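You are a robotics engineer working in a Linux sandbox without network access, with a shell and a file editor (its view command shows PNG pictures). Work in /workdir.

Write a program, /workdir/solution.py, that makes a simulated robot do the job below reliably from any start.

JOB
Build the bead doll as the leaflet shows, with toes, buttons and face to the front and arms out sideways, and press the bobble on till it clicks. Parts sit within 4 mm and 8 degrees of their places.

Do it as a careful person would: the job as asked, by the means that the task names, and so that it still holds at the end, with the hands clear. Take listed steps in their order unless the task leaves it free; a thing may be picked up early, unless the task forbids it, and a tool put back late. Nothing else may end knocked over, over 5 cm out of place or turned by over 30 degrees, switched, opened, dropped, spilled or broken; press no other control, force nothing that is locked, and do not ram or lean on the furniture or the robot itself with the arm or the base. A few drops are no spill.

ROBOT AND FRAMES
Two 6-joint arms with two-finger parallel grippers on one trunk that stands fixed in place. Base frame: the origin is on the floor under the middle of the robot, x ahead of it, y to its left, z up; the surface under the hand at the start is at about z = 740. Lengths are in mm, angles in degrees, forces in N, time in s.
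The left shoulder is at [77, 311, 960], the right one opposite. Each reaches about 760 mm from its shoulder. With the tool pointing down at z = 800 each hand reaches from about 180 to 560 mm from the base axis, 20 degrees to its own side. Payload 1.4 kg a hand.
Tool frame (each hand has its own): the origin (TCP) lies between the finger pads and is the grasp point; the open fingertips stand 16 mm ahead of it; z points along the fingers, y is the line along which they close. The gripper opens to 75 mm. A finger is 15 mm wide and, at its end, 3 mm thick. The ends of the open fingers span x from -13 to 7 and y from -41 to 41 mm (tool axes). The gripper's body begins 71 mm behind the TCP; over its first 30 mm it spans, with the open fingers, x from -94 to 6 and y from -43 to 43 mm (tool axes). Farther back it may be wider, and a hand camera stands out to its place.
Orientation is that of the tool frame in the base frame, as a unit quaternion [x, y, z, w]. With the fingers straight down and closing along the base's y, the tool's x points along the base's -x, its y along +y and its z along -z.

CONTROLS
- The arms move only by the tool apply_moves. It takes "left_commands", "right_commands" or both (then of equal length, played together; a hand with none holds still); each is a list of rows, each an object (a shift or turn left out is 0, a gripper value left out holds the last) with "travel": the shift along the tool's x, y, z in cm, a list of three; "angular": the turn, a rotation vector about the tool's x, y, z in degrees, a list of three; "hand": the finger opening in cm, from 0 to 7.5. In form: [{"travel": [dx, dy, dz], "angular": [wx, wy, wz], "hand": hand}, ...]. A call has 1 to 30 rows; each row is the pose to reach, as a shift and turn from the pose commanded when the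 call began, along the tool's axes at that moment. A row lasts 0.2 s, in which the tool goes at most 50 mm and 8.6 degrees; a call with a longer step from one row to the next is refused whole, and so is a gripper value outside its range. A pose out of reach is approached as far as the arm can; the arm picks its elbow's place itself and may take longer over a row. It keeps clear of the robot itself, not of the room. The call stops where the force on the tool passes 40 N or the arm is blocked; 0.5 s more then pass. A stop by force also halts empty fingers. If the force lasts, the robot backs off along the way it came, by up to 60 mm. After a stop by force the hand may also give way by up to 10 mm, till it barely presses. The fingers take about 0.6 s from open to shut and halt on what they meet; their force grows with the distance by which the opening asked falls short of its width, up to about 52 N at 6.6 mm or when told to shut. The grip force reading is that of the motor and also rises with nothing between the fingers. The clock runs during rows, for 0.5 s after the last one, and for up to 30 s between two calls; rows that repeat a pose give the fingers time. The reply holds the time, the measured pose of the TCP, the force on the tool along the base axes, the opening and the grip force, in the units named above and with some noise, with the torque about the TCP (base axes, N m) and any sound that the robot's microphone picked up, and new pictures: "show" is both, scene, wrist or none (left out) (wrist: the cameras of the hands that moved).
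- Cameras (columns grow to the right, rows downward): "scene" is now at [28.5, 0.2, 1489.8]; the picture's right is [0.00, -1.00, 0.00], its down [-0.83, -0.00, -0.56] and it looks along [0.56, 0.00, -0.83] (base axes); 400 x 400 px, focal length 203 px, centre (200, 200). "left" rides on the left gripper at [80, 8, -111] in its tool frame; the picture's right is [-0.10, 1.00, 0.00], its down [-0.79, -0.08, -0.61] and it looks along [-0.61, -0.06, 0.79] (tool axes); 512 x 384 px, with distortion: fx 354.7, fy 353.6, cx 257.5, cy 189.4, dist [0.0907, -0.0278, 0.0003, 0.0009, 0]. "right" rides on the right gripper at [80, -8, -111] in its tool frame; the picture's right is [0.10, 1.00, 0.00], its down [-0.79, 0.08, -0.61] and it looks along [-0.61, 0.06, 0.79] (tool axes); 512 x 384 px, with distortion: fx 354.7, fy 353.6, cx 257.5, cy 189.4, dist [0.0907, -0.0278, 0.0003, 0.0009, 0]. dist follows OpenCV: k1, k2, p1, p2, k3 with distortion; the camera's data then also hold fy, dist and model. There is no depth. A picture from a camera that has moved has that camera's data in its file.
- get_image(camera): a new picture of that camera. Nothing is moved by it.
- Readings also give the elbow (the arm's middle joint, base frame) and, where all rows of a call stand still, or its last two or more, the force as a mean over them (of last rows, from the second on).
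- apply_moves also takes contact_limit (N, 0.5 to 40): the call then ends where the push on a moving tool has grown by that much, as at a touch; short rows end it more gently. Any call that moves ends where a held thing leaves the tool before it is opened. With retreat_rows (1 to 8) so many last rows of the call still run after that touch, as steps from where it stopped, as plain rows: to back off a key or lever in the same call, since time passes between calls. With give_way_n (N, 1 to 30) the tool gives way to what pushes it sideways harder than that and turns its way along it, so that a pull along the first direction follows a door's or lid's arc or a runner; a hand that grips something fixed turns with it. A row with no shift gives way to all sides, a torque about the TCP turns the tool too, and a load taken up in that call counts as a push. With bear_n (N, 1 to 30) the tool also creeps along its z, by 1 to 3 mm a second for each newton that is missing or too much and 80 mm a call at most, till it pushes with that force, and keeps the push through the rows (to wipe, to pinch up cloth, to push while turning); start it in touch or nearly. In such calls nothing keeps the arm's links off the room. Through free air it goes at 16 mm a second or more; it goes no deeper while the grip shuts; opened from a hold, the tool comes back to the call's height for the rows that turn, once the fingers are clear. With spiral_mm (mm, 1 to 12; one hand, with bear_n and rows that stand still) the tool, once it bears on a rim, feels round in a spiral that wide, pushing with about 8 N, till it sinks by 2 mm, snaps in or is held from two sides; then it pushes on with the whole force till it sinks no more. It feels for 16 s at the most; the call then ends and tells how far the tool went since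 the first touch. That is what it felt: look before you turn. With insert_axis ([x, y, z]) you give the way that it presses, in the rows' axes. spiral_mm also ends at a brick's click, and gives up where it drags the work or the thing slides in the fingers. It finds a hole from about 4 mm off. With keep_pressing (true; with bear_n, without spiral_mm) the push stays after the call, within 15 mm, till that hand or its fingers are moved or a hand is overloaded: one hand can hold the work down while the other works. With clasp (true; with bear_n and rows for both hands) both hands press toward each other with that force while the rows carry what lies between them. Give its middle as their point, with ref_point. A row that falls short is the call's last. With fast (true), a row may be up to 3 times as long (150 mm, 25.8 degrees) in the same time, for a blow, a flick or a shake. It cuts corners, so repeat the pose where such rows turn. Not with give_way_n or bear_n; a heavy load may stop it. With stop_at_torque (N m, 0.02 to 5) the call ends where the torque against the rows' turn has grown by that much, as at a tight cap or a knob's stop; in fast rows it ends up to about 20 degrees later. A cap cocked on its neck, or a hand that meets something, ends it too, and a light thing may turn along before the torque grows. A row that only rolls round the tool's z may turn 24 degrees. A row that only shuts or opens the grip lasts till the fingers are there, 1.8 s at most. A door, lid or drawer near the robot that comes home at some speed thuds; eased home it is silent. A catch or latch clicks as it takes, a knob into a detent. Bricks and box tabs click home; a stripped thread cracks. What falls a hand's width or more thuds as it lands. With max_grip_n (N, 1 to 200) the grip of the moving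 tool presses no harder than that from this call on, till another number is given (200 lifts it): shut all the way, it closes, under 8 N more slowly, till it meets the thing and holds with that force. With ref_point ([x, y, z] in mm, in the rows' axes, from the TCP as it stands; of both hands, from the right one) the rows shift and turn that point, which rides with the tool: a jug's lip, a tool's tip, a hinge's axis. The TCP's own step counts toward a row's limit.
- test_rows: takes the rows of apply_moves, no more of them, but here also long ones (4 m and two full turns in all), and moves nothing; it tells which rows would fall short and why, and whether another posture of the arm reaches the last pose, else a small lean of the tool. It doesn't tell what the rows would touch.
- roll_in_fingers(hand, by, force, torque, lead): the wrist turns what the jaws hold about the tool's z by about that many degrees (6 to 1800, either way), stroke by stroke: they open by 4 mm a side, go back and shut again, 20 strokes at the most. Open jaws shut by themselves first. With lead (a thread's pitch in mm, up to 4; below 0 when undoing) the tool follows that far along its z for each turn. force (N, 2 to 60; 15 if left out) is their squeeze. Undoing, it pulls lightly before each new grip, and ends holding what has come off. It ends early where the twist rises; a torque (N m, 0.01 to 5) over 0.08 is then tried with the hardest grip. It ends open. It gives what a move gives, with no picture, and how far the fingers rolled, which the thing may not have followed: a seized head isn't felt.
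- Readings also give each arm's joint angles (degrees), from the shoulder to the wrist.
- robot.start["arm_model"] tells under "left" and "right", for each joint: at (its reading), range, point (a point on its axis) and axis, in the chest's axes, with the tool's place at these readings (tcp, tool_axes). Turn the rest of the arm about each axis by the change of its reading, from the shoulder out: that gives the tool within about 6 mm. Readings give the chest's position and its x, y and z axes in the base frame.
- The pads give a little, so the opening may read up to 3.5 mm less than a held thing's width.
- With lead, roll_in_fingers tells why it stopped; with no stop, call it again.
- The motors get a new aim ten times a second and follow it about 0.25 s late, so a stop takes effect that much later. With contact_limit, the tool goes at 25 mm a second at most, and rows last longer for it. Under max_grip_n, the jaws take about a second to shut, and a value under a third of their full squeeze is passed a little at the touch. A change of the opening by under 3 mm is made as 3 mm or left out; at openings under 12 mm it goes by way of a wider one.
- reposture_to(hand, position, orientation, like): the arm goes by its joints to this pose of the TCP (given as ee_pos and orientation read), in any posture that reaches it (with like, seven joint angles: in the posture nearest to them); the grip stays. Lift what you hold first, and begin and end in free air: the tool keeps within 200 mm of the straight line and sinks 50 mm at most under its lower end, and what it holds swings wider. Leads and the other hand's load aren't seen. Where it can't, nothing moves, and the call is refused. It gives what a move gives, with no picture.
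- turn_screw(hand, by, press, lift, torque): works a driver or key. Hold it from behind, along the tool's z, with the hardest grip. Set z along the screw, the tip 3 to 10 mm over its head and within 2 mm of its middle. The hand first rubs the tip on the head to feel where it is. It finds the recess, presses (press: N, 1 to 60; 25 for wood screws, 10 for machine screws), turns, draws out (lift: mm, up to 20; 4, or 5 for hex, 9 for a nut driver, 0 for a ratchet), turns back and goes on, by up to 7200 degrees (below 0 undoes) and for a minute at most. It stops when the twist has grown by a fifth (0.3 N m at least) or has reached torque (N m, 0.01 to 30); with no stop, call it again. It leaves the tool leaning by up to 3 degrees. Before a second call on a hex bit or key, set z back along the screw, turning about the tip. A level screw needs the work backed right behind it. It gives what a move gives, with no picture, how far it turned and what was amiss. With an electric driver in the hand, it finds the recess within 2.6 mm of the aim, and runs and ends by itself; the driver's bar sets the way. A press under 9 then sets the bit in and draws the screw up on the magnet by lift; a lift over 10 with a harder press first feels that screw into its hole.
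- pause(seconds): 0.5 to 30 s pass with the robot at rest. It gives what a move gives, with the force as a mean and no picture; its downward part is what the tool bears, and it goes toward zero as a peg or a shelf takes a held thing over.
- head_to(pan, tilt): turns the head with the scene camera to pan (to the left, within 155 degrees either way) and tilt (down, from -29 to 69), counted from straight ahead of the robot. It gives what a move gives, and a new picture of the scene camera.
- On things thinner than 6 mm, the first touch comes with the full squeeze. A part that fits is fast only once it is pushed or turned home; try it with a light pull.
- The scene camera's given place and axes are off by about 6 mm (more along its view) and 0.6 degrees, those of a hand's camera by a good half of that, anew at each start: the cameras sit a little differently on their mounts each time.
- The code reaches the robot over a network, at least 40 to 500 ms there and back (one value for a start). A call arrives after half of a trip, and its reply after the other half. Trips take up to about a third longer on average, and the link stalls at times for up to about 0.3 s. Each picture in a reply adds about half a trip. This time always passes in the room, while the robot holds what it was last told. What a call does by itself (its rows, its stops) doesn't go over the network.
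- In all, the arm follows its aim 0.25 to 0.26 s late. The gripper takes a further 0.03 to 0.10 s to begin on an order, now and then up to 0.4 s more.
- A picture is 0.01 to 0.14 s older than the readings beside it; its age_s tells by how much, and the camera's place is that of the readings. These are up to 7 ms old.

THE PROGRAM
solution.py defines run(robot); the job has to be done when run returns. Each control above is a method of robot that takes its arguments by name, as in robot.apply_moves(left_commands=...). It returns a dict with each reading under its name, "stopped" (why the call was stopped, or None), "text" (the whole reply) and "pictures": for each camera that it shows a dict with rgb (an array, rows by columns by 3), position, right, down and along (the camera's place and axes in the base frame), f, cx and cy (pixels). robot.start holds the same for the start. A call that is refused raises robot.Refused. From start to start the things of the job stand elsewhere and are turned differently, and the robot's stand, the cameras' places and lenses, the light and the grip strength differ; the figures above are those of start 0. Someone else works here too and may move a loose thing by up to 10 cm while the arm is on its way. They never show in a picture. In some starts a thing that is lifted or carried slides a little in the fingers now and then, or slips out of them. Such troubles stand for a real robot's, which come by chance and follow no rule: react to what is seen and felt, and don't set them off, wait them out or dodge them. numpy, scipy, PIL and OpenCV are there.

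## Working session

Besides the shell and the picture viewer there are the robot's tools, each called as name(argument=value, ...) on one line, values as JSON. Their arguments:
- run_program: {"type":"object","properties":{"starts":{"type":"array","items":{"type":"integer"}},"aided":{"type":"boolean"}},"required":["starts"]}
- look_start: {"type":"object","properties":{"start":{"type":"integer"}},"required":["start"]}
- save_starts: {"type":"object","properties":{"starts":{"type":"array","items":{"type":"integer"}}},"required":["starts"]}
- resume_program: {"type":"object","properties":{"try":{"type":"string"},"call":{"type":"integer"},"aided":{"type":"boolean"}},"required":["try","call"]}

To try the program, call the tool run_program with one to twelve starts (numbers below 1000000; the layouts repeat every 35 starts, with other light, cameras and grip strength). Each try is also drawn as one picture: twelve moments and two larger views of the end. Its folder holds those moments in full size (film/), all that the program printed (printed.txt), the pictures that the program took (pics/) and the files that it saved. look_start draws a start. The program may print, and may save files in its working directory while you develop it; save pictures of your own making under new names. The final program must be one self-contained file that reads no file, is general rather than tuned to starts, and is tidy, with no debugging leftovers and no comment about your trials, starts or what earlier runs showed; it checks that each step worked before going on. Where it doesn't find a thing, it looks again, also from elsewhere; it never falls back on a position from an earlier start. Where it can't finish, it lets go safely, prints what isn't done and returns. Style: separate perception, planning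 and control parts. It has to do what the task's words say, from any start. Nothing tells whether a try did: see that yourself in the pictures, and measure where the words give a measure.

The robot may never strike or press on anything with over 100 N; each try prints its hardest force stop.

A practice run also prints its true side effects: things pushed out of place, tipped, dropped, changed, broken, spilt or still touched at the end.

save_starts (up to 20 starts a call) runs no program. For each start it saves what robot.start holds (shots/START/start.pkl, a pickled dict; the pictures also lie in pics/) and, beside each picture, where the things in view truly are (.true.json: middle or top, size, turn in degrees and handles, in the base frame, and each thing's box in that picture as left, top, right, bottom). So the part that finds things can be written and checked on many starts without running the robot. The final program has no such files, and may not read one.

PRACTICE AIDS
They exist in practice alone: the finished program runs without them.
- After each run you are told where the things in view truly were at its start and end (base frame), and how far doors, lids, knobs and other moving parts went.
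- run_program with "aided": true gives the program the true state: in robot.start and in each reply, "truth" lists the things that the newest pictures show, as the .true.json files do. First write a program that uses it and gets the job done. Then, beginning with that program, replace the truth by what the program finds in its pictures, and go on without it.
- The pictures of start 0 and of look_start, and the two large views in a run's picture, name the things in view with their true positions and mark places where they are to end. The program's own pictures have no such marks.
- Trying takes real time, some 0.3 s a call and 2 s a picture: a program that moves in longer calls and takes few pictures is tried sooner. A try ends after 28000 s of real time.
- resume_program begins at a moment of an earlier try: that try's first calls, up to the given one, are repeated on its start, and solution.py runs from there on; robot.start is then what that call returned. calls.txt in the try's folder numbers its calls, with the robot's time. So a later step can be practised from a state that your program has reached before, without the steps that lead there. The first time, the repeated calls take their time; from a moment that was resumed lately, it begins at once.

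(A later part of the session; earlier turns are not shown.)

run_program(starts=[4,5,11,13,15,17,18,19,21,22], aided=true)

```text
start 4: the program ran to its end; ended at 64 s after 34 calls; force stops 0; side effects: none; picture: runs/028_start4/film.png
truly, at the start (base frame, mm): doll plinth middle [513.0, 76.0, 783.0], turned -54.0 degrees; doll shoe middle [258.0, 67.0, 747.0], turned 79.0 degrees; striped doll stocking middle [364.0, -66.0, 758.0], turned 173.0 degrees; doll shoe middle [449.0, -95.0, 747.0], turned 22.0 degrees; striped doll stocking middle [319.0, 65.0, 758.0], turned 142.0 degrees; doll skirt middle [352.0, 316.0, 827.0], turned -152.0 degrees; doll flounce middle [617.0, 9.0, 747.0], turned -54.0 degrees; doll sash middle [324.0, 228.0, 744.0], turned -156.0 degrees; doll bodice middle [489.0, -226.0, 758.0], turned 85.0 degrees; doll arm middle [604.0, 171.0, 780.0], turned -29.0 degrees; doll arm middle [546.0, 203.0, 780.0], turned 151.0 degrees; doll ruff middle [356.0, 155.0, 744.0], turned -126.0 degrees; doll head middle [374.0, -11.0, 756.0], turned 4.0 degrees; doll wig middle [477.0, 303.0, 757.0], turned -69.0 degrees; doll hat middle [602.0, -78.0, 748.0], turned -10.0 degrees; hat bobble middle [598.0, -143.0, 749.0], turned 166.0 degrees
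truly, at the end (base frame, mm): doll plinth middle [513.0, 76.0, 783.0], turned -54.0 degrees; doll shoe middle [258.0, 67.0, 747.0], turned 79.0 degrees; striped doll stocking middle [319.0, 65.0, 758.0], turned 142.0 degrees; doll skirt middle [352.0, 316.0, 827.0], turned -152.0 degrees; doll flounce middle [617.0, 9.0, 747.0], turned -54.0 degrees; doll sash middle [324.0, 228.0, 744.0], turned -156.0 degrees; doll bodice middle [489.0, -226.0, 758.0], turned 85.0 degrees; doll arm middle [546.0, 203.0, 780.0], turned 151.0 degrees; doll ruff middle [356.0, 155.0, 744.0], turned -126.0 degrees; doll head middle [374.0, -11.0, 756.0], turned 4.0 degrees; doll wig middle [477.0, 303.0, 757.0], turned -69.0 degrees; doll hat middle [602.0, -78.0, 748.0], turned -10.0 degrees; hat bobble middle [598.0, -143.0, 749.0], turned 166.0 degrees; pink kit box right back ear middle [223.0, 517.0, 741.0], turned to 0.0 degrees (shut 90.0, open 0.0); pink kit box right lid wing middle [289.0, 443.0, 741.0], turned to 0.0 degrees (shut 90.0, open 0.0); pink kit box lid middle [360.0, 498.0, 741.0], turned to 0.0 degrees (shut 90.0, open 0.0)
truly, parts that move: pink kit box right lid wing turns from 90 (shut) to 0 (open) degrees: 0 at the start, 0 to 0 on the way, 0 at the end; pink kit box lid flap turns from 90 (shut) to 0 (open) degrees: 0 at the start, 0 to 0 on the way, 0 at the end; pink kit box right back ear turns from 90 (shut) to 0 (open) degrees: 0 at the start, 0 to 0 on the way, 0 at the end; pink kit box lid turns from 90 (shut) to 0 (open) degrees: 0 at the start, 0 to 0 on the way, 0 at the end; pink kit box back wall turns from 90 (shut) to 0 (open) degrees: -0 at the start, -0 to -0 on the way, -0 at the end

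start 5: the program ran to its end; ended at 78 s after 34 calls; force stops 0; side effects: none; picture: runs/028_start5/film.png
truly, at the start (base frame, mm): doll plinth middle [513.0, -40.0, 783.0], turned -57.0 degrees; doll shoe middle [346.0, -48.0, 747.0], turned 10.0 degrees; striped doll stocking middle [395.0, -3.0, 758.0], turned -91.0 degrees; doll shoe middle [368.0, -131.0, 747.0], turned 14.0 degrees; striped doll stocking middle [485.0, 198.0, 758.0], turned 161.0 degrees; doll skirt middle [430.0, 110.0, 827.0], turned 89.0 degrees; doll flounce middle [459.0, -194.0, 747.0], turned -163.0 degrees; doll sash middle [363.0, 111.0, 744.0], turned 1.0 degrees; doll bodice middle [291.0, -15.0, 758.0], turned -86.0 degrees; doll arm middle [652.0, 19.0, 780.0], turned -52.0 degrees; doll arm middle [610.0, 71.0, 780.0], turned 128.0 degrees; doll ruff middle [252.0, 67.0, 744.0], turned 26.0 degrees; doll head middle [454.0, -273.0, 756.0], turned -90.0 degrees; doll wig middle [419.0, 190.0, 757.0], turned -123.0 degrees; doll hat middle [598.0, -187.0, 748.0], turned -168.0 degrees; hat bobble middle [504.0, -261.0, 749.0], turned 127.0 degrees
truly, at the end (base frame, mm): doll plinth middle [513.0, -40.0, 783.0], turned -57.0 degrees; doll shoe middle [346.0, -48.0, 747.0], turned 10.0 degrees; striped doll stocking middle [395.0, -3.0, 758.0], turned -91.0 degrees; doll shoe middle [368.0, -131.0, 747.0], turned 14.0 degrees; striped doll stocking middle [485.0, 198.0, 758.0], turned 161.0 degrees; doll skirt middle [430.0, 110.0, 827.0], turned 89.0 degrees; doll flounce middle [459.0, -194.0, 747.0], turned -163.0 degrees; doll sash middle [363.0, 111.0, 744.0], turned 1.0 degrees; doll bodice middle [291.0, -15.0, 758.0], turned -86.0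 degrees; doll arm middle [610.0, 71.0, 780.0], turned 128.0 degrees; doll ruff middle [252.0, 67.0, 744.0], turned 26.0 degrees; doll head middle [454.0, -273.0, 756.0], turned -90.0 degrees; doll wig middle [419.0, 190.0, 757.0], turned -123.0 degrees; doll hat middle [598.0, -187.0, 748.0], turned -168.0 degrees; hat bobble middle [504.0, -261.0, 749.0], turned 127.0 degrees; pink kit box right back ear middle [223.0, 417.0, 741.0], turned to 0.0 degrees (shut 90.0, open 0.0)
truly, parts that move: pink kit box right back ear turns from 90 (shut) to 0 (open) degrees: 0 at the start, 0 to 0 on the way, 0 at the end; pink kit box left lid wing turns from 90 (shut) to 0 (open) degrees: 0 at the start, 0 to 0 on the way, 0 at the end; pink kit box right lid wing turns from 90 (shut) to 0 (open) degrees: 0 at the start, 0 to 0 on the way, 0 at the end; pink kit box right side turns from 90 (shut) to 0 (open) degrees: -0 at the start, -0 to -0 on the way, -0 at the end

start 11: the program ran to its end; ended at 66 s after 34 calls; force stops 0; side effects: none; picture: runs/028_start11/film.png
truly, at the start (base frame, mm): doll plinth middle [504.0, -7.0, 783.0], turned -98.0 degrees; doll shoe middle [376.0, 146.0, 747.0], turned -179.0 degrees; striped doll stocking middle [401.0, -57.0, 758.0], turned -106.0 degrees; doll shoe middle [347.0, 75.0, 747.0], turned 180.0 degrees; striped doll stocking middle [349.0, -42.0, 758.0], turned 8.0 degrees; doll skirt middle [613.0, 233.0, 827.0], turned -155.0 degrees; doll flounce middle [523.0, -143.0, 747.0], turned -100.0 degrees; doll sash middle [520.0, 302.0, 744.0], turned 53.0 degrees; doll bodice middle [373.0, -111.0, 758.0], turned 109.0 degrees; doll arm middle [659.0, -56.0, 780.0], turned -80.0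 degrees; doll arm middle [647.0, 10.0, 780.0], turned 100.0 degrees; doll ruff middle [429.0, 104.0, 744.0], turned -14.0 degrees; doll head middle [428.0, 216.0, 756.0], turned 136.0 degrees; doll wig middle [536.0, 170.0, 757.0], turned -112.0 degrees; doll hat middle [452.0, -227.0, 748.0], turned -116.0 degrees; hat bobble middle [325.0, -156.0, 749.0], turned -149.0 degrees
truly, at the end (base frame, mm): doll plinth middle [504.0, -7.0, 783.0], turned -98.0 degrees; doll shoe middle [376.0, 146.0, 747.0], turned -179.0 degrees; doll shoe middle [347.0, 75.0, 747.0], turned 180.0 degrees; doll skirt middle [613.0, 233.0, 827.0], turned -155.0 degrees; doll flounce middle [523.0, -143.0, 747.0], turned -100.0 degrees; doll sash middle [520.0, 302.0, 744.0], turned 53.0 degrees; doll bodice middle [373.0, -111.0, 758.0], turned 109.0 degrees; doll ruff middle [429.0, 104.0, 744.0], turned -14.0 degrees; doll head middle [428.0, 216.0, 756.0], turned 136.0 degrees; doll wig middle [536.0, 170.0, 757.0], turned -112.0 degrees; doll hat middle [452.0, -227.0, 748.0], turned -116.0 degrees
truly, parts that move: pink kit box right lid wing turns from 90 (shut) to 0 (open) degrees: 0 at the start, 0 to 0 on the way, 0 at the end

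start 13: the program ran to its end; ended at 79 s after 34 calls; force stops 0; side effects: none; picture: runs/028_start13/film.png
truly, at the start (base frame, mm): doll plinth middle [462.0, 66.0, 783.0], turned -49.0 degrees; doll shoe middle [580.0, -15.0, 747.0], turned 174.0 degrees; striped doll stocking middle [565.0, -122.0, 758.0], turned -172.0 degrees; doll shoe middle [328.0, -74.0, 747.0], turned -103.0 degrees; striped doll stocking middle [319.0, 143.0, 758.0], turned -112.0 degrees; doll skirt middle [395.0, 205.0, 827.0], turned -5.0 degrees; doll flounce middle [508.0, -60.0, 747.0], turned -109.0 degrees; doll sash middle [223.0, 190.0, 744.0], turned -159.0 degrees; doll bodice middle [433.0, -182.0, 758.0], turned 112.0 degrees; doll arm middle [543.0, 155.0, 780.0], turned -78.0 degrees; doll arm middle [529.0, 221.0, 780.0], turned 102.0 degrees; doll ruff middle [332.0, 82.0, 744.0], turned -110.0 degrees; doll head middle [334.0, 5.0, 756.0], turned 72.0 degrees; doll wig middle [425.0, 303.0, 757.0], turned -151.0 degrees; doll hat middle [409.0, -93.0, 748.0], turned 151.0 degrees; hat bobble middle [508.0, -135.0, 749.0], turned 169.0 degrees
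truly, at the end (base frame, mm): doll plinth middle [462.0, 66.0, 783.0], turned -49.0 degrees; doll shoe middle [328.0, -74.0, 747.0], turned -103.0 degrees; striped doll stocking middle [319.0, 143.0, 758.0], turned -112.0 degrees; doll skirt middle [395.0, 205.0, 827.0], turned -5.0 degrees; doll flounce middle [508.0, -60.0, 747.0], turned -109.0 degrees; doll sash middle [223.0, 190.0, 744.0], turned -159.0 degrees; doll bodice middle [433.0, -182.0, 758.0], turned 112.0 degrees; doll arm middle [543.0, 155.0, 780.0], turned -78.0 degrees; doll arm middle [529.0, 221.0, 780.0], turned 102.0 degrees; doll ruff middle [332.0, 82.0, 744.0], turned -110.0 degrees; doll head middle [334.0, 5.0, 756.0], turned 72.0 degrees; doll wig middle [425.0, 303.0, 757.0], turned -151.0 degrees; doll hat middle [409.0, -93.0, 748.0], turned 151.0 degrees; pink kit box right lid wing middle [239.0, 443.0, 741.0], turned to 0.0 degrees (shut 90.0, open 0.0); pink kit box right back ear middle [173.0, 517.0, 741.0], turned to 0.0 degrees (shut 90.0, open 0.0); pink kit box lid middle [310.0, 498.0, 741.0], turned to 0.0 degrees (shut 90.0, open 0.0)
truly, parts that move: pink kit box right lid wing turns from 90 (shut) to 0 (open) degrees: 0 at the start, 0 to 0 on the way, 0 at the end; pink kit box lid flap turns from 90 (shut) to 0 (open) degrees: 0 at the start, 0 to 0 on the way, 0 at the end; pink kit box lid turns from 90 (shut) to 0 (open) degrees: 0 at the start, 0 to 0 on the way, 0 at the end; pink kit box right back ear turns from 90 (shut) to 0 (open) degrees: 0 at the start, 0 to 0 on the way, 0 at the end

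start 15: the program ran to its end; ended at 70 s after 34 calls; force stops 0; side effects: none; picture: runs/028_start15/film.png
truly, at the start (base frame, mm): doll plinth middle [422.0, 118.0, 783.0], turned -83.0 degrees; doll shoe middle [203.0, 369.0, 747.0], turned -29.0 degrees; striped doll stocking middle [355.0, 242.0, 758.0], turned -95.0 degrees; doll shoe middle [283.0, 110.0, 747.0], turned -16.0 degrees; striped doll stocking middle [404.0, 238.0, 758.0], turned 61.0 degrees; doll skirt middle [204.0, 96.0, 827.0], turned 35.0 degrees; doll flounce middle [527.0, 52.0, 747.0], turned -64.0 degrees; doll sash middle [294.0, 231.0, 744.0], turned -117.0 degrees; doll bodice middle [337.0, -73.0, 758.0], turned 119.0 degrees; doll arm middle [557.0, 154.0, 780.0], turned -55.0 degrees; doll arm middle [518.0, 209.0, 780.0], turned 125.0 degrees; doll ruff middle [214.0, 276.0, 744.0], turned 37.0 degrees; doll head middle [406.0, -122.0, 756.0], turned -10.0 degrees; doll wig middle [348.0, 350.0, 757.0], turned 171.0 degrees; doll hat middle [526.0, -45.0, 748.0], turned 108.0 degrees; hat bobble middle [331.0, 34.0, 749.0], turned 13.0 degrees
truly, at the end (base frame, mm): doll plinth middle [422.0, 118.0, 783.0], turned -83.0 degrees; doll shoe middle [203.0, 369.0, 747.0], turned -29.0 degrees; striped doll stocking middle [355.0, 242.0, 758.0], turned -95.0 degrees; doll shoe middle [283.0, 110.0, 747.0], turned -16.0 degrees; striped doll stocking middle [404.0, 238.0, 758.0], turned 61.0 degrees; doll skirt middle [204.0, 96.0, 827.0], turned 35.0 degrees; doll flounce middle [527.0, 52.0, 747.0], turned -64.0 degrees; doll sash middle [294.0, 231.0, 744.0], turned -117.0 degrees; doll bodice middle [337.0, -73.0, 758.0], turned 119.0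 degrees; doll arm middle [518.0, 209.0, 780.0], turned 125.0 degrees; doll ruff middle [214.0, 276.0, 744.0], turned 37.0 degrees; doll head middle [406.0, -122.0, 756.0], turned -10.0 degrees; doll wig middle [348.0, 350.0, 757.0], turned 171.0 degrees; doll hat middle [526.0, -45.0, 748.0], turned 108.0 degrees; pink kit box right lid wing middle [189.0, 493.0, 741.0], turned to 0.0 degrees (shut 90.0, open 0.0); pink kit box lid middle [260.0, 548.0, 741.0], turned to 0.0 degrees (shut 90.0, open 0.0)
truly, parts that move: pink kit box lid flap turns from 90 (shut) to 0 (open) degrees: 0 at the start, 0 to 0 on the way, 0 at the end; pink kit box right lid wing turns from 90 (shut) to 0 (open) degrees: 0 at the start, 0 to 0 on the way, 0 at the end; pink kit box lid turns from 90 (shut) to 0 (open) degrees: 0 at the start, 0 to 0 on the way, 0 at the end

start 17: the program ran to its end; ended at 64 s after 34 calls; force stops 0; side effects: none; picture: runs/028_start17/film.png
truly, at the start (base frame, mm): doll plinth middle [508.0, 94.0, 783.0], turned -107.0 degrees; doll shoe middle [718.0, 278.0, 747.0], turned -164.0 degrees; doll shoe middle [447.0, 206.0, 747.0], turned -97.0 degrees; striped doll stocking middle [337.0, 100.0, 758.0], turned 60.0 degrees; doll skirt middle [622.0, 294.0, 827.0], turned 121.0 degrees; doll flounce middle [475.0, -64.0, 747.0], turned 113.0 degrees; doll sash middle [545.0, 250.0, 744.0], turned -25.0 degrees; doll bodice middle [435.0, -149.0, 758.0], turned -10.0 degrees; doll arm middle [615.0, 8.0, 780.0], turned -110.0 degrees; doll arm middle [638.0, 71.0, 780.0], turned 70.0 degrees; doll ruff middle [466.0, 298.0, 744.0], turned 47.0 degrees; doll head middle [325.0, 219.0, 756.0], turned -39.0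 degrees; doll wig middle [389.0, 257.0, 757.0], turned -65.0 degrees; doll hat middle [352.0, -86.0, 748.0], turned -122.0 degrees; hat bobble middle [296.0, -122.0, 749.0], turned -34.0 degrees; arm rest middle [626.0, 39.0, 773.0], turned -110.0 degrees
truly, at the end (base frame, mm): doll plinth middle [508.0, 94.0, 783.0], turned -107.0 degrees; striped doll stocking middle [655.0, 202.0, 758.0], turned 62.0 degrees; doll shoe middle [447.0, 206.0, 747.0], turned -97.0 degrees; striped doll stocking middle [337.0, 100.0, 758.0], turned 60.0 degrees; doll skirt middle [622.0, 294.0, 827.0], turned 121.0 degrees; doll flounce middle [475.0, -64.0, 747.0], turned 113.0 degrees; doll sash middle [545.0, 250.0, 744.0], turned -25.0 degrees; doll bodice middle [435.0, -149.0, 758.0], turned -10.0 degrees; doll ruff middle [466.0, 298.0, 744.0], turned 47.0 degrees; doll head middle [325.0, 219.0, 756.0], turned -39.0 degrees; doll wig middle [389.0, 257.0, 757.0], turned -65.0 degrees; doll hat middle [352.0, -86.0, 748.0], turned -122.0 degrees
truly, parts that move: pink kit box right lid wing turns from 90 (shut) to 0 (open) degrees: 0 at the start, 0 to 0 on the way, 0 at the end; pink kit box lid flap turns from 90 (shut) to 0 (open) degrees: 0 at the start, 0 to 0 on the way, 0 at the end

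start 18: the program ran to its end; ended at 68 s after 34 calls; force stops 0; side effects: none; picture: runs/028_start18/film.png
truly, at the start (base frame, mm): doll plinth middle [441.0, 108.0, 783.0], turned -60.0 degrees; doll shoe middle [429.0, -55.0, 747.0], turned -41.0 degrees; striped doll stocking middle [387.0, -132.0, 758.0], turned 44.0 degrees; doll shoe middle [302.0, 124.0, 747.0], turned 50.0 degrees; striped doll stocking middle [380.0, 240.0, 758.0], turned -42.0 degrees; doll skirt middle [465.0, 265.0, 827.0], turned -38.0 degrees; doll flounce middle [287.0, 193.0, 747.0], turned 171.0 degrees; doll sash middle [229.0, 102.0, 744.0], turned -76.0 degrees; doll bodice middle [500.0, -56.0, 758.0], turned 103.0 degrees; doll arm middle [589.0, 113.0, 780.0], turned -72.0 degrees; doll arm middle [569.0, 177.0, 780.0], turned 108.0 degrees; doll ruff middle [475.0, 384.0, 744.0], turned 73.0 degrees; doll head middle [353.0, -57.0, 756.0], turned 97.0 degrees; doll wig middle [315.0, 369.0, 757.0], turned 98.0 degrees; doll hat middle [615.0, 14.0, 748.0], turned -24.0 degrees; hat bobble middle [531.0, -127.0, 749.0], turned -100.0 degrees
truly, at the end (base frame, mm): doll plinth middle [441.0, 108.0, 783.0], turned -60.0 degrees; doll shoe middle [429.0, -55.0, 747.0], turned -41.0 degrees; striped doll stocking middle [387.0, -132.0, 758.0], turned 44.0 degrees; doll shoe middle [302.0, 124.0, 747.0], turned 50.0 degrees; striped doll stocking middle [380.0, 240.0, 758.0], turned -42.0 degrees; doll skirt middle [465.0, 265.0, 827.0], turned -38.0 degrees; doll flounce middle [287.0, 193.0, 747.0], turned 171.0 degrees; doll sash middle [229.0, 102.0, 744.0], turned -76.0 degrees; doll bodice middle [500.0, -56.0, 758.0], turned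 103.0 degrees; doll arm middle [589.0, 113.0, 780.0], turned -72.0 degrees; doll arm middle [569.0, 177.0, 780.0], turned 108.0 degrees; doll ruff middle [475.0, 384.0, 744.0], turned 73.0 degrees; doll head middle [353.0, -57.0, 756.0], turned 97.0 degrees; doll wig middle [315.0, 369.0, 757.0], turned 98.0 degrees; doll hat middle [615.0, 14.0, 748.0], turned -24.0 degrees; pink kit box right lid wing middle [239.0, 493.0, 741.0], turned to 0.0 degrees (shut 90.0, open 0.0)
truly, parts that move: pink kit box right lid wing turns from 90 (shut) to 0 (open) degrees: 0 at the start, 0 to 0 on the way, 0 at the end; pink kit box lid flap turns from 90 (shut) to 0 (open) degrees: 0 at the start, 0 to 0 on the way, 0 at the end

start 19: the program ran to its end; ended at 103 s after 38 calls; force stops 0; side effects: none; picture: runs/028_start19/film.png
truly, at the start (base frame, mm): doll plinth middle [463.0, 26.0, 783.0], turned -54.0 degrees; doll shoe middle [380.0, -197.0, 747.0], turned 178.0 degrees; striped doll stocking middle [436.0, -287.0, 758.0], turned 42.0 degrees; doll shoe middle [334.0, 66.0, 747.0], turned 155.0 degrees; striped doll stocking middle [340.0, 285.0, 758.0], turned 121.0 degrees; doll skirt middle [298.0, 161.0, 827.0], turned -14.0 degrees; doll flounce middle [566.0, -86.0, 747.0], turned -51.0 degrees; doll sash middle [405.0, 311.0, 744.0], turned 167.0 degrees; doll bodice middle [447.0, -194.0, 758.0], turned 109.0 degrees; doll arm middle [558.0, 112.0, 780.0], turned -39.0 degrees; doll arm middle [505.0, 154.0, 780.0], turned 141.0 degrees; doll ruff middle [239.0, 25.0, 744.0], turned 174.0 degrees; doll head middle [347.0, -87.0, 756.0], turned -97.0 degrees; doll wig middle [399.0, 177.0, 757.0], turned 78.0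 degrees; doll hat middle [563.0, -181.0, 748.0], turned 136.0 degrees; hat bobble middle [329.0, -12.0, 749.0], turned -66.0 degrees
truly, at the end (base frame, mm): doll plinth middle [463.0, 26.0, 783.0], turned -54.0 degrees; striped doll stocking middle [436.0, -287.0, 758.0], turned 42.0 degrees; doll skirt middle [298.0, 161.0, 827.0], turned -14.0 degrees; doll flounce middle [566.0, -86.0, 747.0], turned -51.0 degrees; doll sash middle [405.0, 311.0, 744.0], turned 167.0 degrees; doll bodice middle [447.0, -194.0, 758.0], turned 109.0 degrees; doll arm middle [558.0, 112.0, 780.0], turned -39.0 degrees; doll arm middle [505.0, 154.0, 780.0], turned 141.0 degrees; doll ruff middle [239.0, 25.0, 744.0], turned 174.0 degrees; doll head middle [347.0, -87.0, 756.0], turned -97.0 degrees; doll wig middle [399.0, 177.0, 757.0], turned 78.0 degrees; doll hat middle [563.0, -181.0, 748.0], turned 136.0 degrees; arm rest middle [532.0, 133.0, 773.0], turned -39.0 degrees; pink kit box lid flap middle [364.0, 375.0, 741.0], turned to 0.0 degrees (shut 90.0, open 0.0); pink kit box right lid wing middle [239.0, 393.0, 741.0], turned to 0.0 degrees (shut 90.0, open 0.0); pink kit box lid middle [310.0, 448.0, 741.0], turned to 0.0 degrees (shut 90.0, open 0.0)
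truly, parts that move: pink kit box right lid wing turns from 90 (shut) to 0 (open) degrees: 0 at the start, 0 to 0 on the way, 0 at the end; pink kit box lid turns from 90 (shut) to 0 (open) degrees: 0 at the start, 0 to 0 on the way, 0 at the end; pink kit box lid flap turns from 90 (shut) to 0 (open) degrees: 0 at the start, 0 to 0 on the way, 0 at the end; pink kit box left lid wing turns from 90 (shut) to 0 (open) degrees: 0 at the start, 0 to 0 on the way, 0 at the end; pink kit box back wall turns from 90 (shut) to 0 (open) degrees: -0 at the start, -0 to -0 on the way, -0 at the end; pink kit box right side turns from 90 (shut) to 0 (open) degrees: -0 at the start, -0 to -0 on the way, -0 at the end; pink kit box right back ear turns from 90 (shut) to 0 (open) degrees: 0 at the start, 0 to 0 on the way, 0 at the end

start 21: the program ran to its end; ended at 62 s after 34 calls; force stops 0; side effects: none; picture: runs/028_start21/film.png
truly, at the start (base frame, mm): doll plinth middle [444.0, 81.0, 783.0], turned -62.0 degrees; doll shoe middle [303.0, 296.0, 747.0], turned -150.0 degrees; striped doll stocking middle [332.0, 32.0, 758.0], turned -10.0 degrees; doll shoe middle [353.0, -129.0, 747.0], turned -128.0 degrees; striped doll stocking middle [308.0, 96.0, 758.0], turned -53.0 degrees; doll skirt middle [476.0, 343.0, 827.0], turned 169.0 degrees; doll flounce middle [465.0, -152.0, 747.0], turned -84.0 degrees; doll sash middle [324.0, 203.0, 744.0], turned -64.0 degrees; doll bodice middle [401.0, -58.0, 758.0], turned 49.0 degrees; doll arm middle [537.0, 185.0, 780.0], turned -19.0 degrees; doll ruff middle [264.0, 36.0, 744.0], turned -95.0 degrees; doll head middle [317.0, -53.0, 756.0], turned 170.0 degrees; doll wig middle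 [223.0, 110.0, 757.0], turned 83.0 degrees; doll hat middle [574.0, -106.0, 748.0], turned 169.0 degrees; hat bobble middle [575.0, 2.0, 749.0], turned 59.0 degrees; arm rest middle [505.0, 196.0, 773.0], turned -19.0 degrees
truly, at the end (base frame, mm): doll plinth middle [444.0, 81.0, 783.0], turned -62.0 degrees; doll shoe middle [303.0, 296.0, 747.0], turned -150.0 degrees; doll shoe middle [353.0, -129.0, 747.0], turned -128.0 degrees; striped doll stocking middle [308.0, 96.0, 758.0], turned -53.0 degrees; doll skirt middle [476.0, 343.0, 827.0], turned 169.0 degrees; doll flounce middle [465.0, -152.0, 747.0], turned -84.0 degrees; doll sash middle [324.0, 203.0, 744.0], turned -64.0 degrees; doll bodice middle [401.0, -58.0, 758.0], turned 49.0 degrees; doll arm middle [537.0, 185.0, 780.0], turned -19.0 degrees; doll arm middle [473.0, 207.0, 780.0], turned 161.0 degrees; doll ruff middle [264.0, 36.0, 744.0], turned -95.0 degrees; doll head middle [317.0, -53.0, 756.0], turned 170.0 degrees; doll wig middle [223.0, 110.0, 757.0], turned 83.0 degrees; doll hat middle [574.0, -106.0, 748.0], turned 169.0 degrees; pink kit box right lid wing middle [240.0, 443.0, 741.0], turned to 0.0 degrees (shut 90.0, open 0.0); pink kit box right back ear middle [173.0, 517.0, 741.0], turned to 0.0 degrees (shut 90.0, open 0.0)
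truly, parts that move: pink kit box right lid wing turns from 90 (shut) to 0 (open) degrees: 0 at the start, 0 to 0 on the way, 0 at the end; pink kit box lid flap turns from 90 (shut) to 0 (open) degrees: 0 at the start, 0 to 0 on the way, 0 at the end; pink kit box right back ear turns from 90 (shut) to 0 (open) degrees: 0 at the start, 0 to 0 on the way, 0 at the end

start 22: the program ran to its end; ended at 62 s after 34 calls; force stops 0; side effects: none; picture: runs/028_start22/film.png
truly, at the start (base frame, mm): doll plinth middle [455.0, 59.0, 783.0], turned -72.0 degrees; doll shoe middle [365.0, -159.0, 747.0], turned -140.0 degrees; striped doll stocking middle [444.0, 198.0, 758.0], turned 2.0 degrees; doll shoe middle [468.0, -55.0, 747.0], turned -168.0 degrees; striped doll stocking middle [266.0, 152.0, 758.0], turned -50.0 degrees; doll skirt middle [457.0, 333.0, 827.0], turned -179.0 degrees; doll flounce middle [567.0, 9.0, 747.0], turned -54.0 degrees; doll sash middle [323.0, 57.0, 744.0], turned -82.0 degrees; doll bodice middle [438.0, -227.0, 758.0], turned -137.0 degrees; doll arm middle [588.0, 125.0, 780.0], turned -54.0 degrees; doll arm middle [548.0, 179.0, 780.0], turned 126.0 degrees; doll ruff middle [338.0, 230.0, 744.0], turned 96.0 degrees; doll head middle [371.0, -78.0, 756.0], turned 178.0 degrees; doll wig middle [310.0, 328.0, 757.0], turned 51.0 degrees; doll hat middle [604.0, -64.0, 748.0], turned -50.0 degrees; hat bobble middle [474.0, -127.0, 749.0], turned -4.0 degrees
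truly, at the end (base frame, mm): doll plinth middle [455.0, 59.0, 783.0], turned -72.0 degrees; doll shoe middle [365.0, -159.0, 747.0], turned -140.0 degrees; striped doll stocking middle [444.0, 198.0, 758.0], turned 2.0 degrees; striped doll stocking middle [266.0, 152.0, 758.0], turned -50.0 degrees; doll skirt middle [457.0, 333.0, 827.0], turned -179.0 degrees; doll flounce middle [567.0, 9.0, 747.0], turned -54.0 degrees; doll sash middle [323.0, 57.0, 744.0], turned -82.0 degrees; doll bodice middle [438.0, -227.0, 758.0], turned -137.0 degrees; doll arm middle [548.0, 179.0, 780.0], turned 126.0 degrees; doll ruff middle [338.0, 230.0, 744.0], turned 96.0 degrees; doll head middle [371.0, -78.0, 756.0], turned 178.0 degrees; doll wig middle [310.0, 328.0, 757.0], turned 51.0 degrees; doll hat middle [604.0, -64.0, 748.0], turned -50.0 degrees; pink kit box right lid wing middle [240.0, 443.0, 741.0], turned to 0.0 degrees (shut 90.0, open 0.0); pink kit box right back ear middle [173.0, 517.0, 741.0], turned to 0.0 degrees (shut 90.0, open 0.0); pink kit box lid middle [311.0, 498.0, 741.0], turned to 0.0 degrees (shut 90.0, open 0.0)
truly, parts that move: pink kit box right lid wing turns from 90 (shut) to 0 (open) degrees: 0 at the start, 0 to 0 on the way, 0 at the end; pink kit box lid flap turns from 90 (shut) to 0 (open) degrees: 0 at the start, 0 to 0 on the way, 0 at the end; pink kit box lid turns from 90 (shut) to 0 (open) degrees: 0 at the start, 0 to 0 on the way, 0 at the end; pink kit box right back ear turns from 90 (shut) to 0 (open) degrees: 0 at the start, 0 to 0 on the way, 0 at the end
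```

```bash
cd /workdir; ls; ls runs | tail -30; wc -l src/*.py; cat w/chk.py
```

```text
pics
runs
shots
solution.py
src
src_027
start0
w
024_start23
025_start1
025_start20
025_start31
025_start33
025_start7
025_start9
026_start1
026_start20
026_start8
027_start14
027_start16
027_start23
027_start25
027_start28
027_start3
027_start31
027_start33
027_start7
027_start9
028_start11
028_start13
028_start15
028_start17
028_start18
028_start19
028_start21
028_start22
028_start4
028_start5
   174 src/control.py
   250 src/doll.py
   171 src/geometry.py
   151 src/hands.py
   437 src/job.py
   514 src/planning.py
   397 src/scene.py
   225 src/shapes.py
   232 src/vision.py
   252 src/world.py
  2803 total
"""survey estimate against the truth saved beside the pictures"""
from armdbg import *
import re
for run in sys.argv[1:]:
    f=glob.glob(f'/workdir/runs/{run}/state_*_shoe.pkl')
    if not f: print(run,'no state'); continue
    B=dev.U(open(f[0],'rb')).load(); W=B.world
    print(run,f[0].split('state_')[1].split('_')[0],B.scene.wanted(),' '.join(f"{b.kind[:4]}({b.place[0,3]:.0f},{b.place[1,3]:.0f}){'F'*b.fallen}{'?'*(not b.faced)}{'!'*(not b.confirmed)}" for b in W.bodies if b.fallen or not b.confirmed or not 230<b.place[0,3]<660))
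```

```bash
cd /workdir; export OMP_NUM_THREADS=1 OPENBLAS_NUM_THREADS=1; cd w; python chk.py 028_start4 028_start5 028_start11 028_start13 028_start15 028_start17 028_start18 028_start19 028_start21 028_start22; cat fake.py; cat dev.py
```

```text
028_start4 34 {} 
028_start5 34 {} 
028_start11 34 {} 
028_start13 34 {} sash(222,189)
028_start15 34 {} ruff(215,280) skir(204,98)? shoe(208,382)
028_start17 34 {} shoe(721,268)
028_start18 34 {} sash(229,102)
028_start19 38 {} stoc(434,-275)F!
028_start21 34 {} wig(224,108)
028_start22 34 {} 
"""Dry run of the job logic: perfect arms, no pictures."""
import sys; sys.path.insert(0,'/workdir/w')
import dev
from plan import setup,hp
from job import *
import hands as H, control, time, traceback, pickle
class Rob:
    class Refused(Exception): pass
def send(s,postures,opening=None,**o):
    s.calls=getattr(s,'calls',0)+1
    if opening is not None:
        s.opening=opening
        if opening==0: s.opening=Fake.width-1
    return ''
def follow(s,way,stride=40.,opening=None,**o):
    s.q=s.aim=np.array(way[-1]); return send(s,way,opening)
def resync(s): s.aim=s.q.copy()
control.Arm.resynchronise=resync; control.Arm.send=send; control.Arm.follow=follow
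class S:
    def __init__(s,W,side): s.fits={b:None for b in W.bodies}; s.camera=W.arms[side].camera()
def look(s,side,*a,**k): s.sync(); s.looks=getattr(s,'looks',0)+1; return S(s.world,side)
H.Hands.look=look
oldv=H.Hands.view
def view(s,*a,**k):
    r=oldv(s,*a,**k)
    if r is None: Fake.log.append('noview')
    return r
H.Hands.view=view

def press(s,*a): s.heard+='snap'
control.Arm.press=press
oldf=Builder.fetch
class Fake(Builder):
    def fetch(s,body,grasp): Fake.width=grasp.width; return oldf(s,body,grasp)
    def note(s,word,body=None,*more):
        if word=='plan' and more[0]:
            m=more[0]; g=m.grasp
            if body.holder and (body.aloft): Fake.log.append(f"{body.kind[:4]}:{g.side[0].upper()}{'l'*int(g.width<9)}"+(f"={m.taker.side[0].upper()}{'l'*int(m.taker.width<9)}({m.cost:.0f})" if m.taker else '' if m.stop.peg else '*'))
        elif word=='plan': Fake.log.append(body.kind+':NONE')
        elif word=='trouble': Fake.log.append('!'+str(more[0]))
        if VERB: print(word,body and body.kind,more if word!='plan' else '')
VERB=False
def make(n):
    W,park=setup(n); R=Rob(); R.start=pickle.load(open(f'/workdir/shots/{n}/start.pkl','rb')); B=Fake(R)
    B.world=B.hands.world=B.scene.world=W
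    for o in SIDES: B.arms[o].q=B.arms[o].aim=B.hands.parking[o].copy()
    for b in W.bodies: b.examined=True
    B.hands.sync(); B.doll=Doll(W); B.MOST_TROUBLES=2; B.MOST_SEARCHES=0; return B
if __name__=='__main__':
  for n in map(int,sys.argv[1:]):
    B=make(n); t0=time.time(); Fake.log=[]
    B.build(); B.finish()
    print(n,f't{time.time()-t0:.0f} looks {B.hands.looks}',' '.join(l for l in Fake.log if len(l.split(':')[-1])>1 or l[:3]=='arm'),B.doll.undone(),flush=True)
import sys; sys.path.insert(0,'/workdir/w'); sys.path.insert(0,'/workdir/src')
import os,pickle,time,traceback,json,resource
from job import *
import hands as H
from tr import true_pose
from zoom import zoom
np.set_printoptions(precision=1,suppress=True,linewidth=220)
class Proxy:
    def __init__(s,robot): s.robot=robot; s.start=robot.start; s.Refused=robot.Refused; s.n=0; s.truth=robot.start.get('truth'); s.pics=0; s.last=robot.start; s.log=open('log.txt','w',buffering=1); s.calls=open('moves.txt','w',buffering=1)
    def __getattr__(s,name):
        def call(**kw):
            s.n+=1
            r=getattr(s.robot,name)(**kw); s.last=r
            if r.get('pictures'): s.pics+=len(r['pictures']); s.truth=r.get('truth') or s.truth
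            side='left' if 'left_commands' in kw or kw.get('hand')=='left' else 'right'
            print(s.n,name,side,len(kw.get(side+'_commands',[])),{k:v for k,v in kw.items() if 'commands' not in k},r.get(side+'_ee_pos'),r.get(side+'_force'),r.get(side+'_width'),r.get(side+'_finger_force'),r.get('stopped'),{k:v for k,v in r.items() if k not in s.start},file=s.calls)
            return r
        return call
R=None
def say(*a): print(f'[{R.n}]',*a,file=R.log)
class P(pickle.Pickler):
    def persistent_id(s,o): return 'robot' if o is R else None
class U(pickle.Unpickler):
    def persistent_load(s,i): return R
def hp(T): return f"h{wrap(bearing(T[:3,1])-90):.0f}p{np.degrees(np.arctan2(-T[2,0],-T[2,2])):.0f}"
def truth_of(kind,near):
    c=[(np.linalg.norm(np.array(t['centre'])-near),i,t) for i,t in enumerate(R.truth or []) if true_pose(t)[0]==kind]
    return min(c)[2] if c else None
class Dev(Builder):
    focus=None
    def note(s,word,body=None,*more):
        if isinstance(body,list):
            for b in body: s.note(word,b,b not in more[0])
            return
        W=s.world; s.hands.sync(); out=''
        if body is not None:
            s.focus=body; T=W.pose_of(body); t=truth_of(body.kind,T[:3,3]); out=f"{body.kind} est {T[:3,3]} y{yaw_of(T):.1f} t{tilt_of(T):.1f}{'' if body.faced else ' unfaced'}"
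            if t:
                TT=true_pose(t)[1]; out+=f" | true {TT[:3,3] if TT is not None else t['centre']} y{t['yaw']:.0f} t{t['tilt']}"
                if s.doll:
                    p=truth_of('plinth',T[:3,3])
                    if p and word in('hover','aligned','lowered','released','checked'): out+=f" | plinth est {s.doll.plinth.place[:2,3]} y{yaw_of(s.doll.plinth.place):.1f} true {p['centre'][:2]} y{p['yaw']:.0f} t{p['tilt']}"
            if body.holder: out+=f" | w{s.arms[body.holder].opening:.1f} inhand {body.place[:3,3]}"
        if word=='plan' and more[0]:
            m=more[0]; g=m.grasp; out+=f" | {g.side} w{g.width} {hp(T@g.grip)}>{hp(m.place@g.grip)} cost {m.cost:.1f} drop {m.drop} to {m.place[:3,3]}"+(f" taker w{m.taker.width} {hp(m.place@m.taker.grip)}" if m.taker else ''); more=()
        if word=='next':
            if more[0]==s.last_kind and not (more[0]=='arm' and not any(b.holder for b in W.bodies)): return
            if R.n!=s.saved_at:
                s.saved_at=R.n; s.last_kind=more[0]
                with open(f'state_{R.n}_{more[0]}.pkl','wb') as f: P(f).dump(s)
            say('=====',more[0],f'cpu {time.process_time():.0f} wall {time.time()-T0:.0f} pics {R.pics} mem {resource.getrusage(0).ru_maxrss//1024}')
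            if more[0]==CFG.get('stop','never'): raise SystemExit
            return
        say(word,out,*more)
    last_kind=''; saved_at=-1
B=None
old=H.Hands.look
def look(s,side,*a,**k):
    S=old(s,side,*a,**k); b=B.focus
    if b is not None and b.place is not None:
        z=zoom(S,apply(s.world.pose_of(b),middle_of(b.kind)[None])[0],55,330)
        if z is not None:
            cv2.putText(z,f"{R.n} {side[0]} {b.kind} "+(f"{S.fits[b].quality:.2f}" if b in S.fits else 'X'),(3,14),0,.5,(255,255,0)); os.makedirs('z',exist_ok=True); cv2.imwrite(f'z/{R.n:04d}.png',z[...,::-1])
    say('   look',side,' '.join(f"{o.kind[:4]}{S.fits[o].quality:.2f}".replace('0.','.') for o in S.fits),'MISS '+' '.join(o.kind for o in s.world.bodies if o.misses) if any(o.misses for o in s.world.bodies) else '')
    return S
H.Hands.look=look
def run(robot,cfg):
    global R,B,CFG,T0
    R=Proxy(robot); CFG=cfg; T0=time.time()
    try:
        if cfg.get('state'):
            B=U(open(cfg['state'],'rb')).load(); R.n=int(cfg['state'].split('state_')[1].split('_')[0])
        else:
            say('cpus',os.cpu_count(),len(os.sched_getaffinity(0))); B=Dev(R); B.survey()
        if cfg.get('do'): cfg['do'](B)
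        else:
            B.build(); B.finish(); say('UNDONE',B.doll.undone()); print('undone',B.doll.undone())
    except SystemExit: pass
    except Exception: say(traceback.format_exc()); print(traceback.format_exc()[-300:])
    say(f'END cpu {time.process_time():.0f} wall {time.time()-T0:.0f} pics {R.pics}')
import control
oldt=control.Arm.twitch
TW=open('twitch.txt','w',buffering=1) if 'runs' in os.getcwd() else None
def twitch(s,change,*a,**k):
    q=s.q.copy(); d=s.drag+s.boost+s.LOAD_DRAG*np.abs(s.chain.load(q)); r=oldt(s,change,*a,**k)
    if TW: print(R.n,SIDES.index(s.side),*np.r_[q,change,s.q-q,d.ravel()].round(3),file=TW)
    return r
control.Arm.twitch=twitch
```

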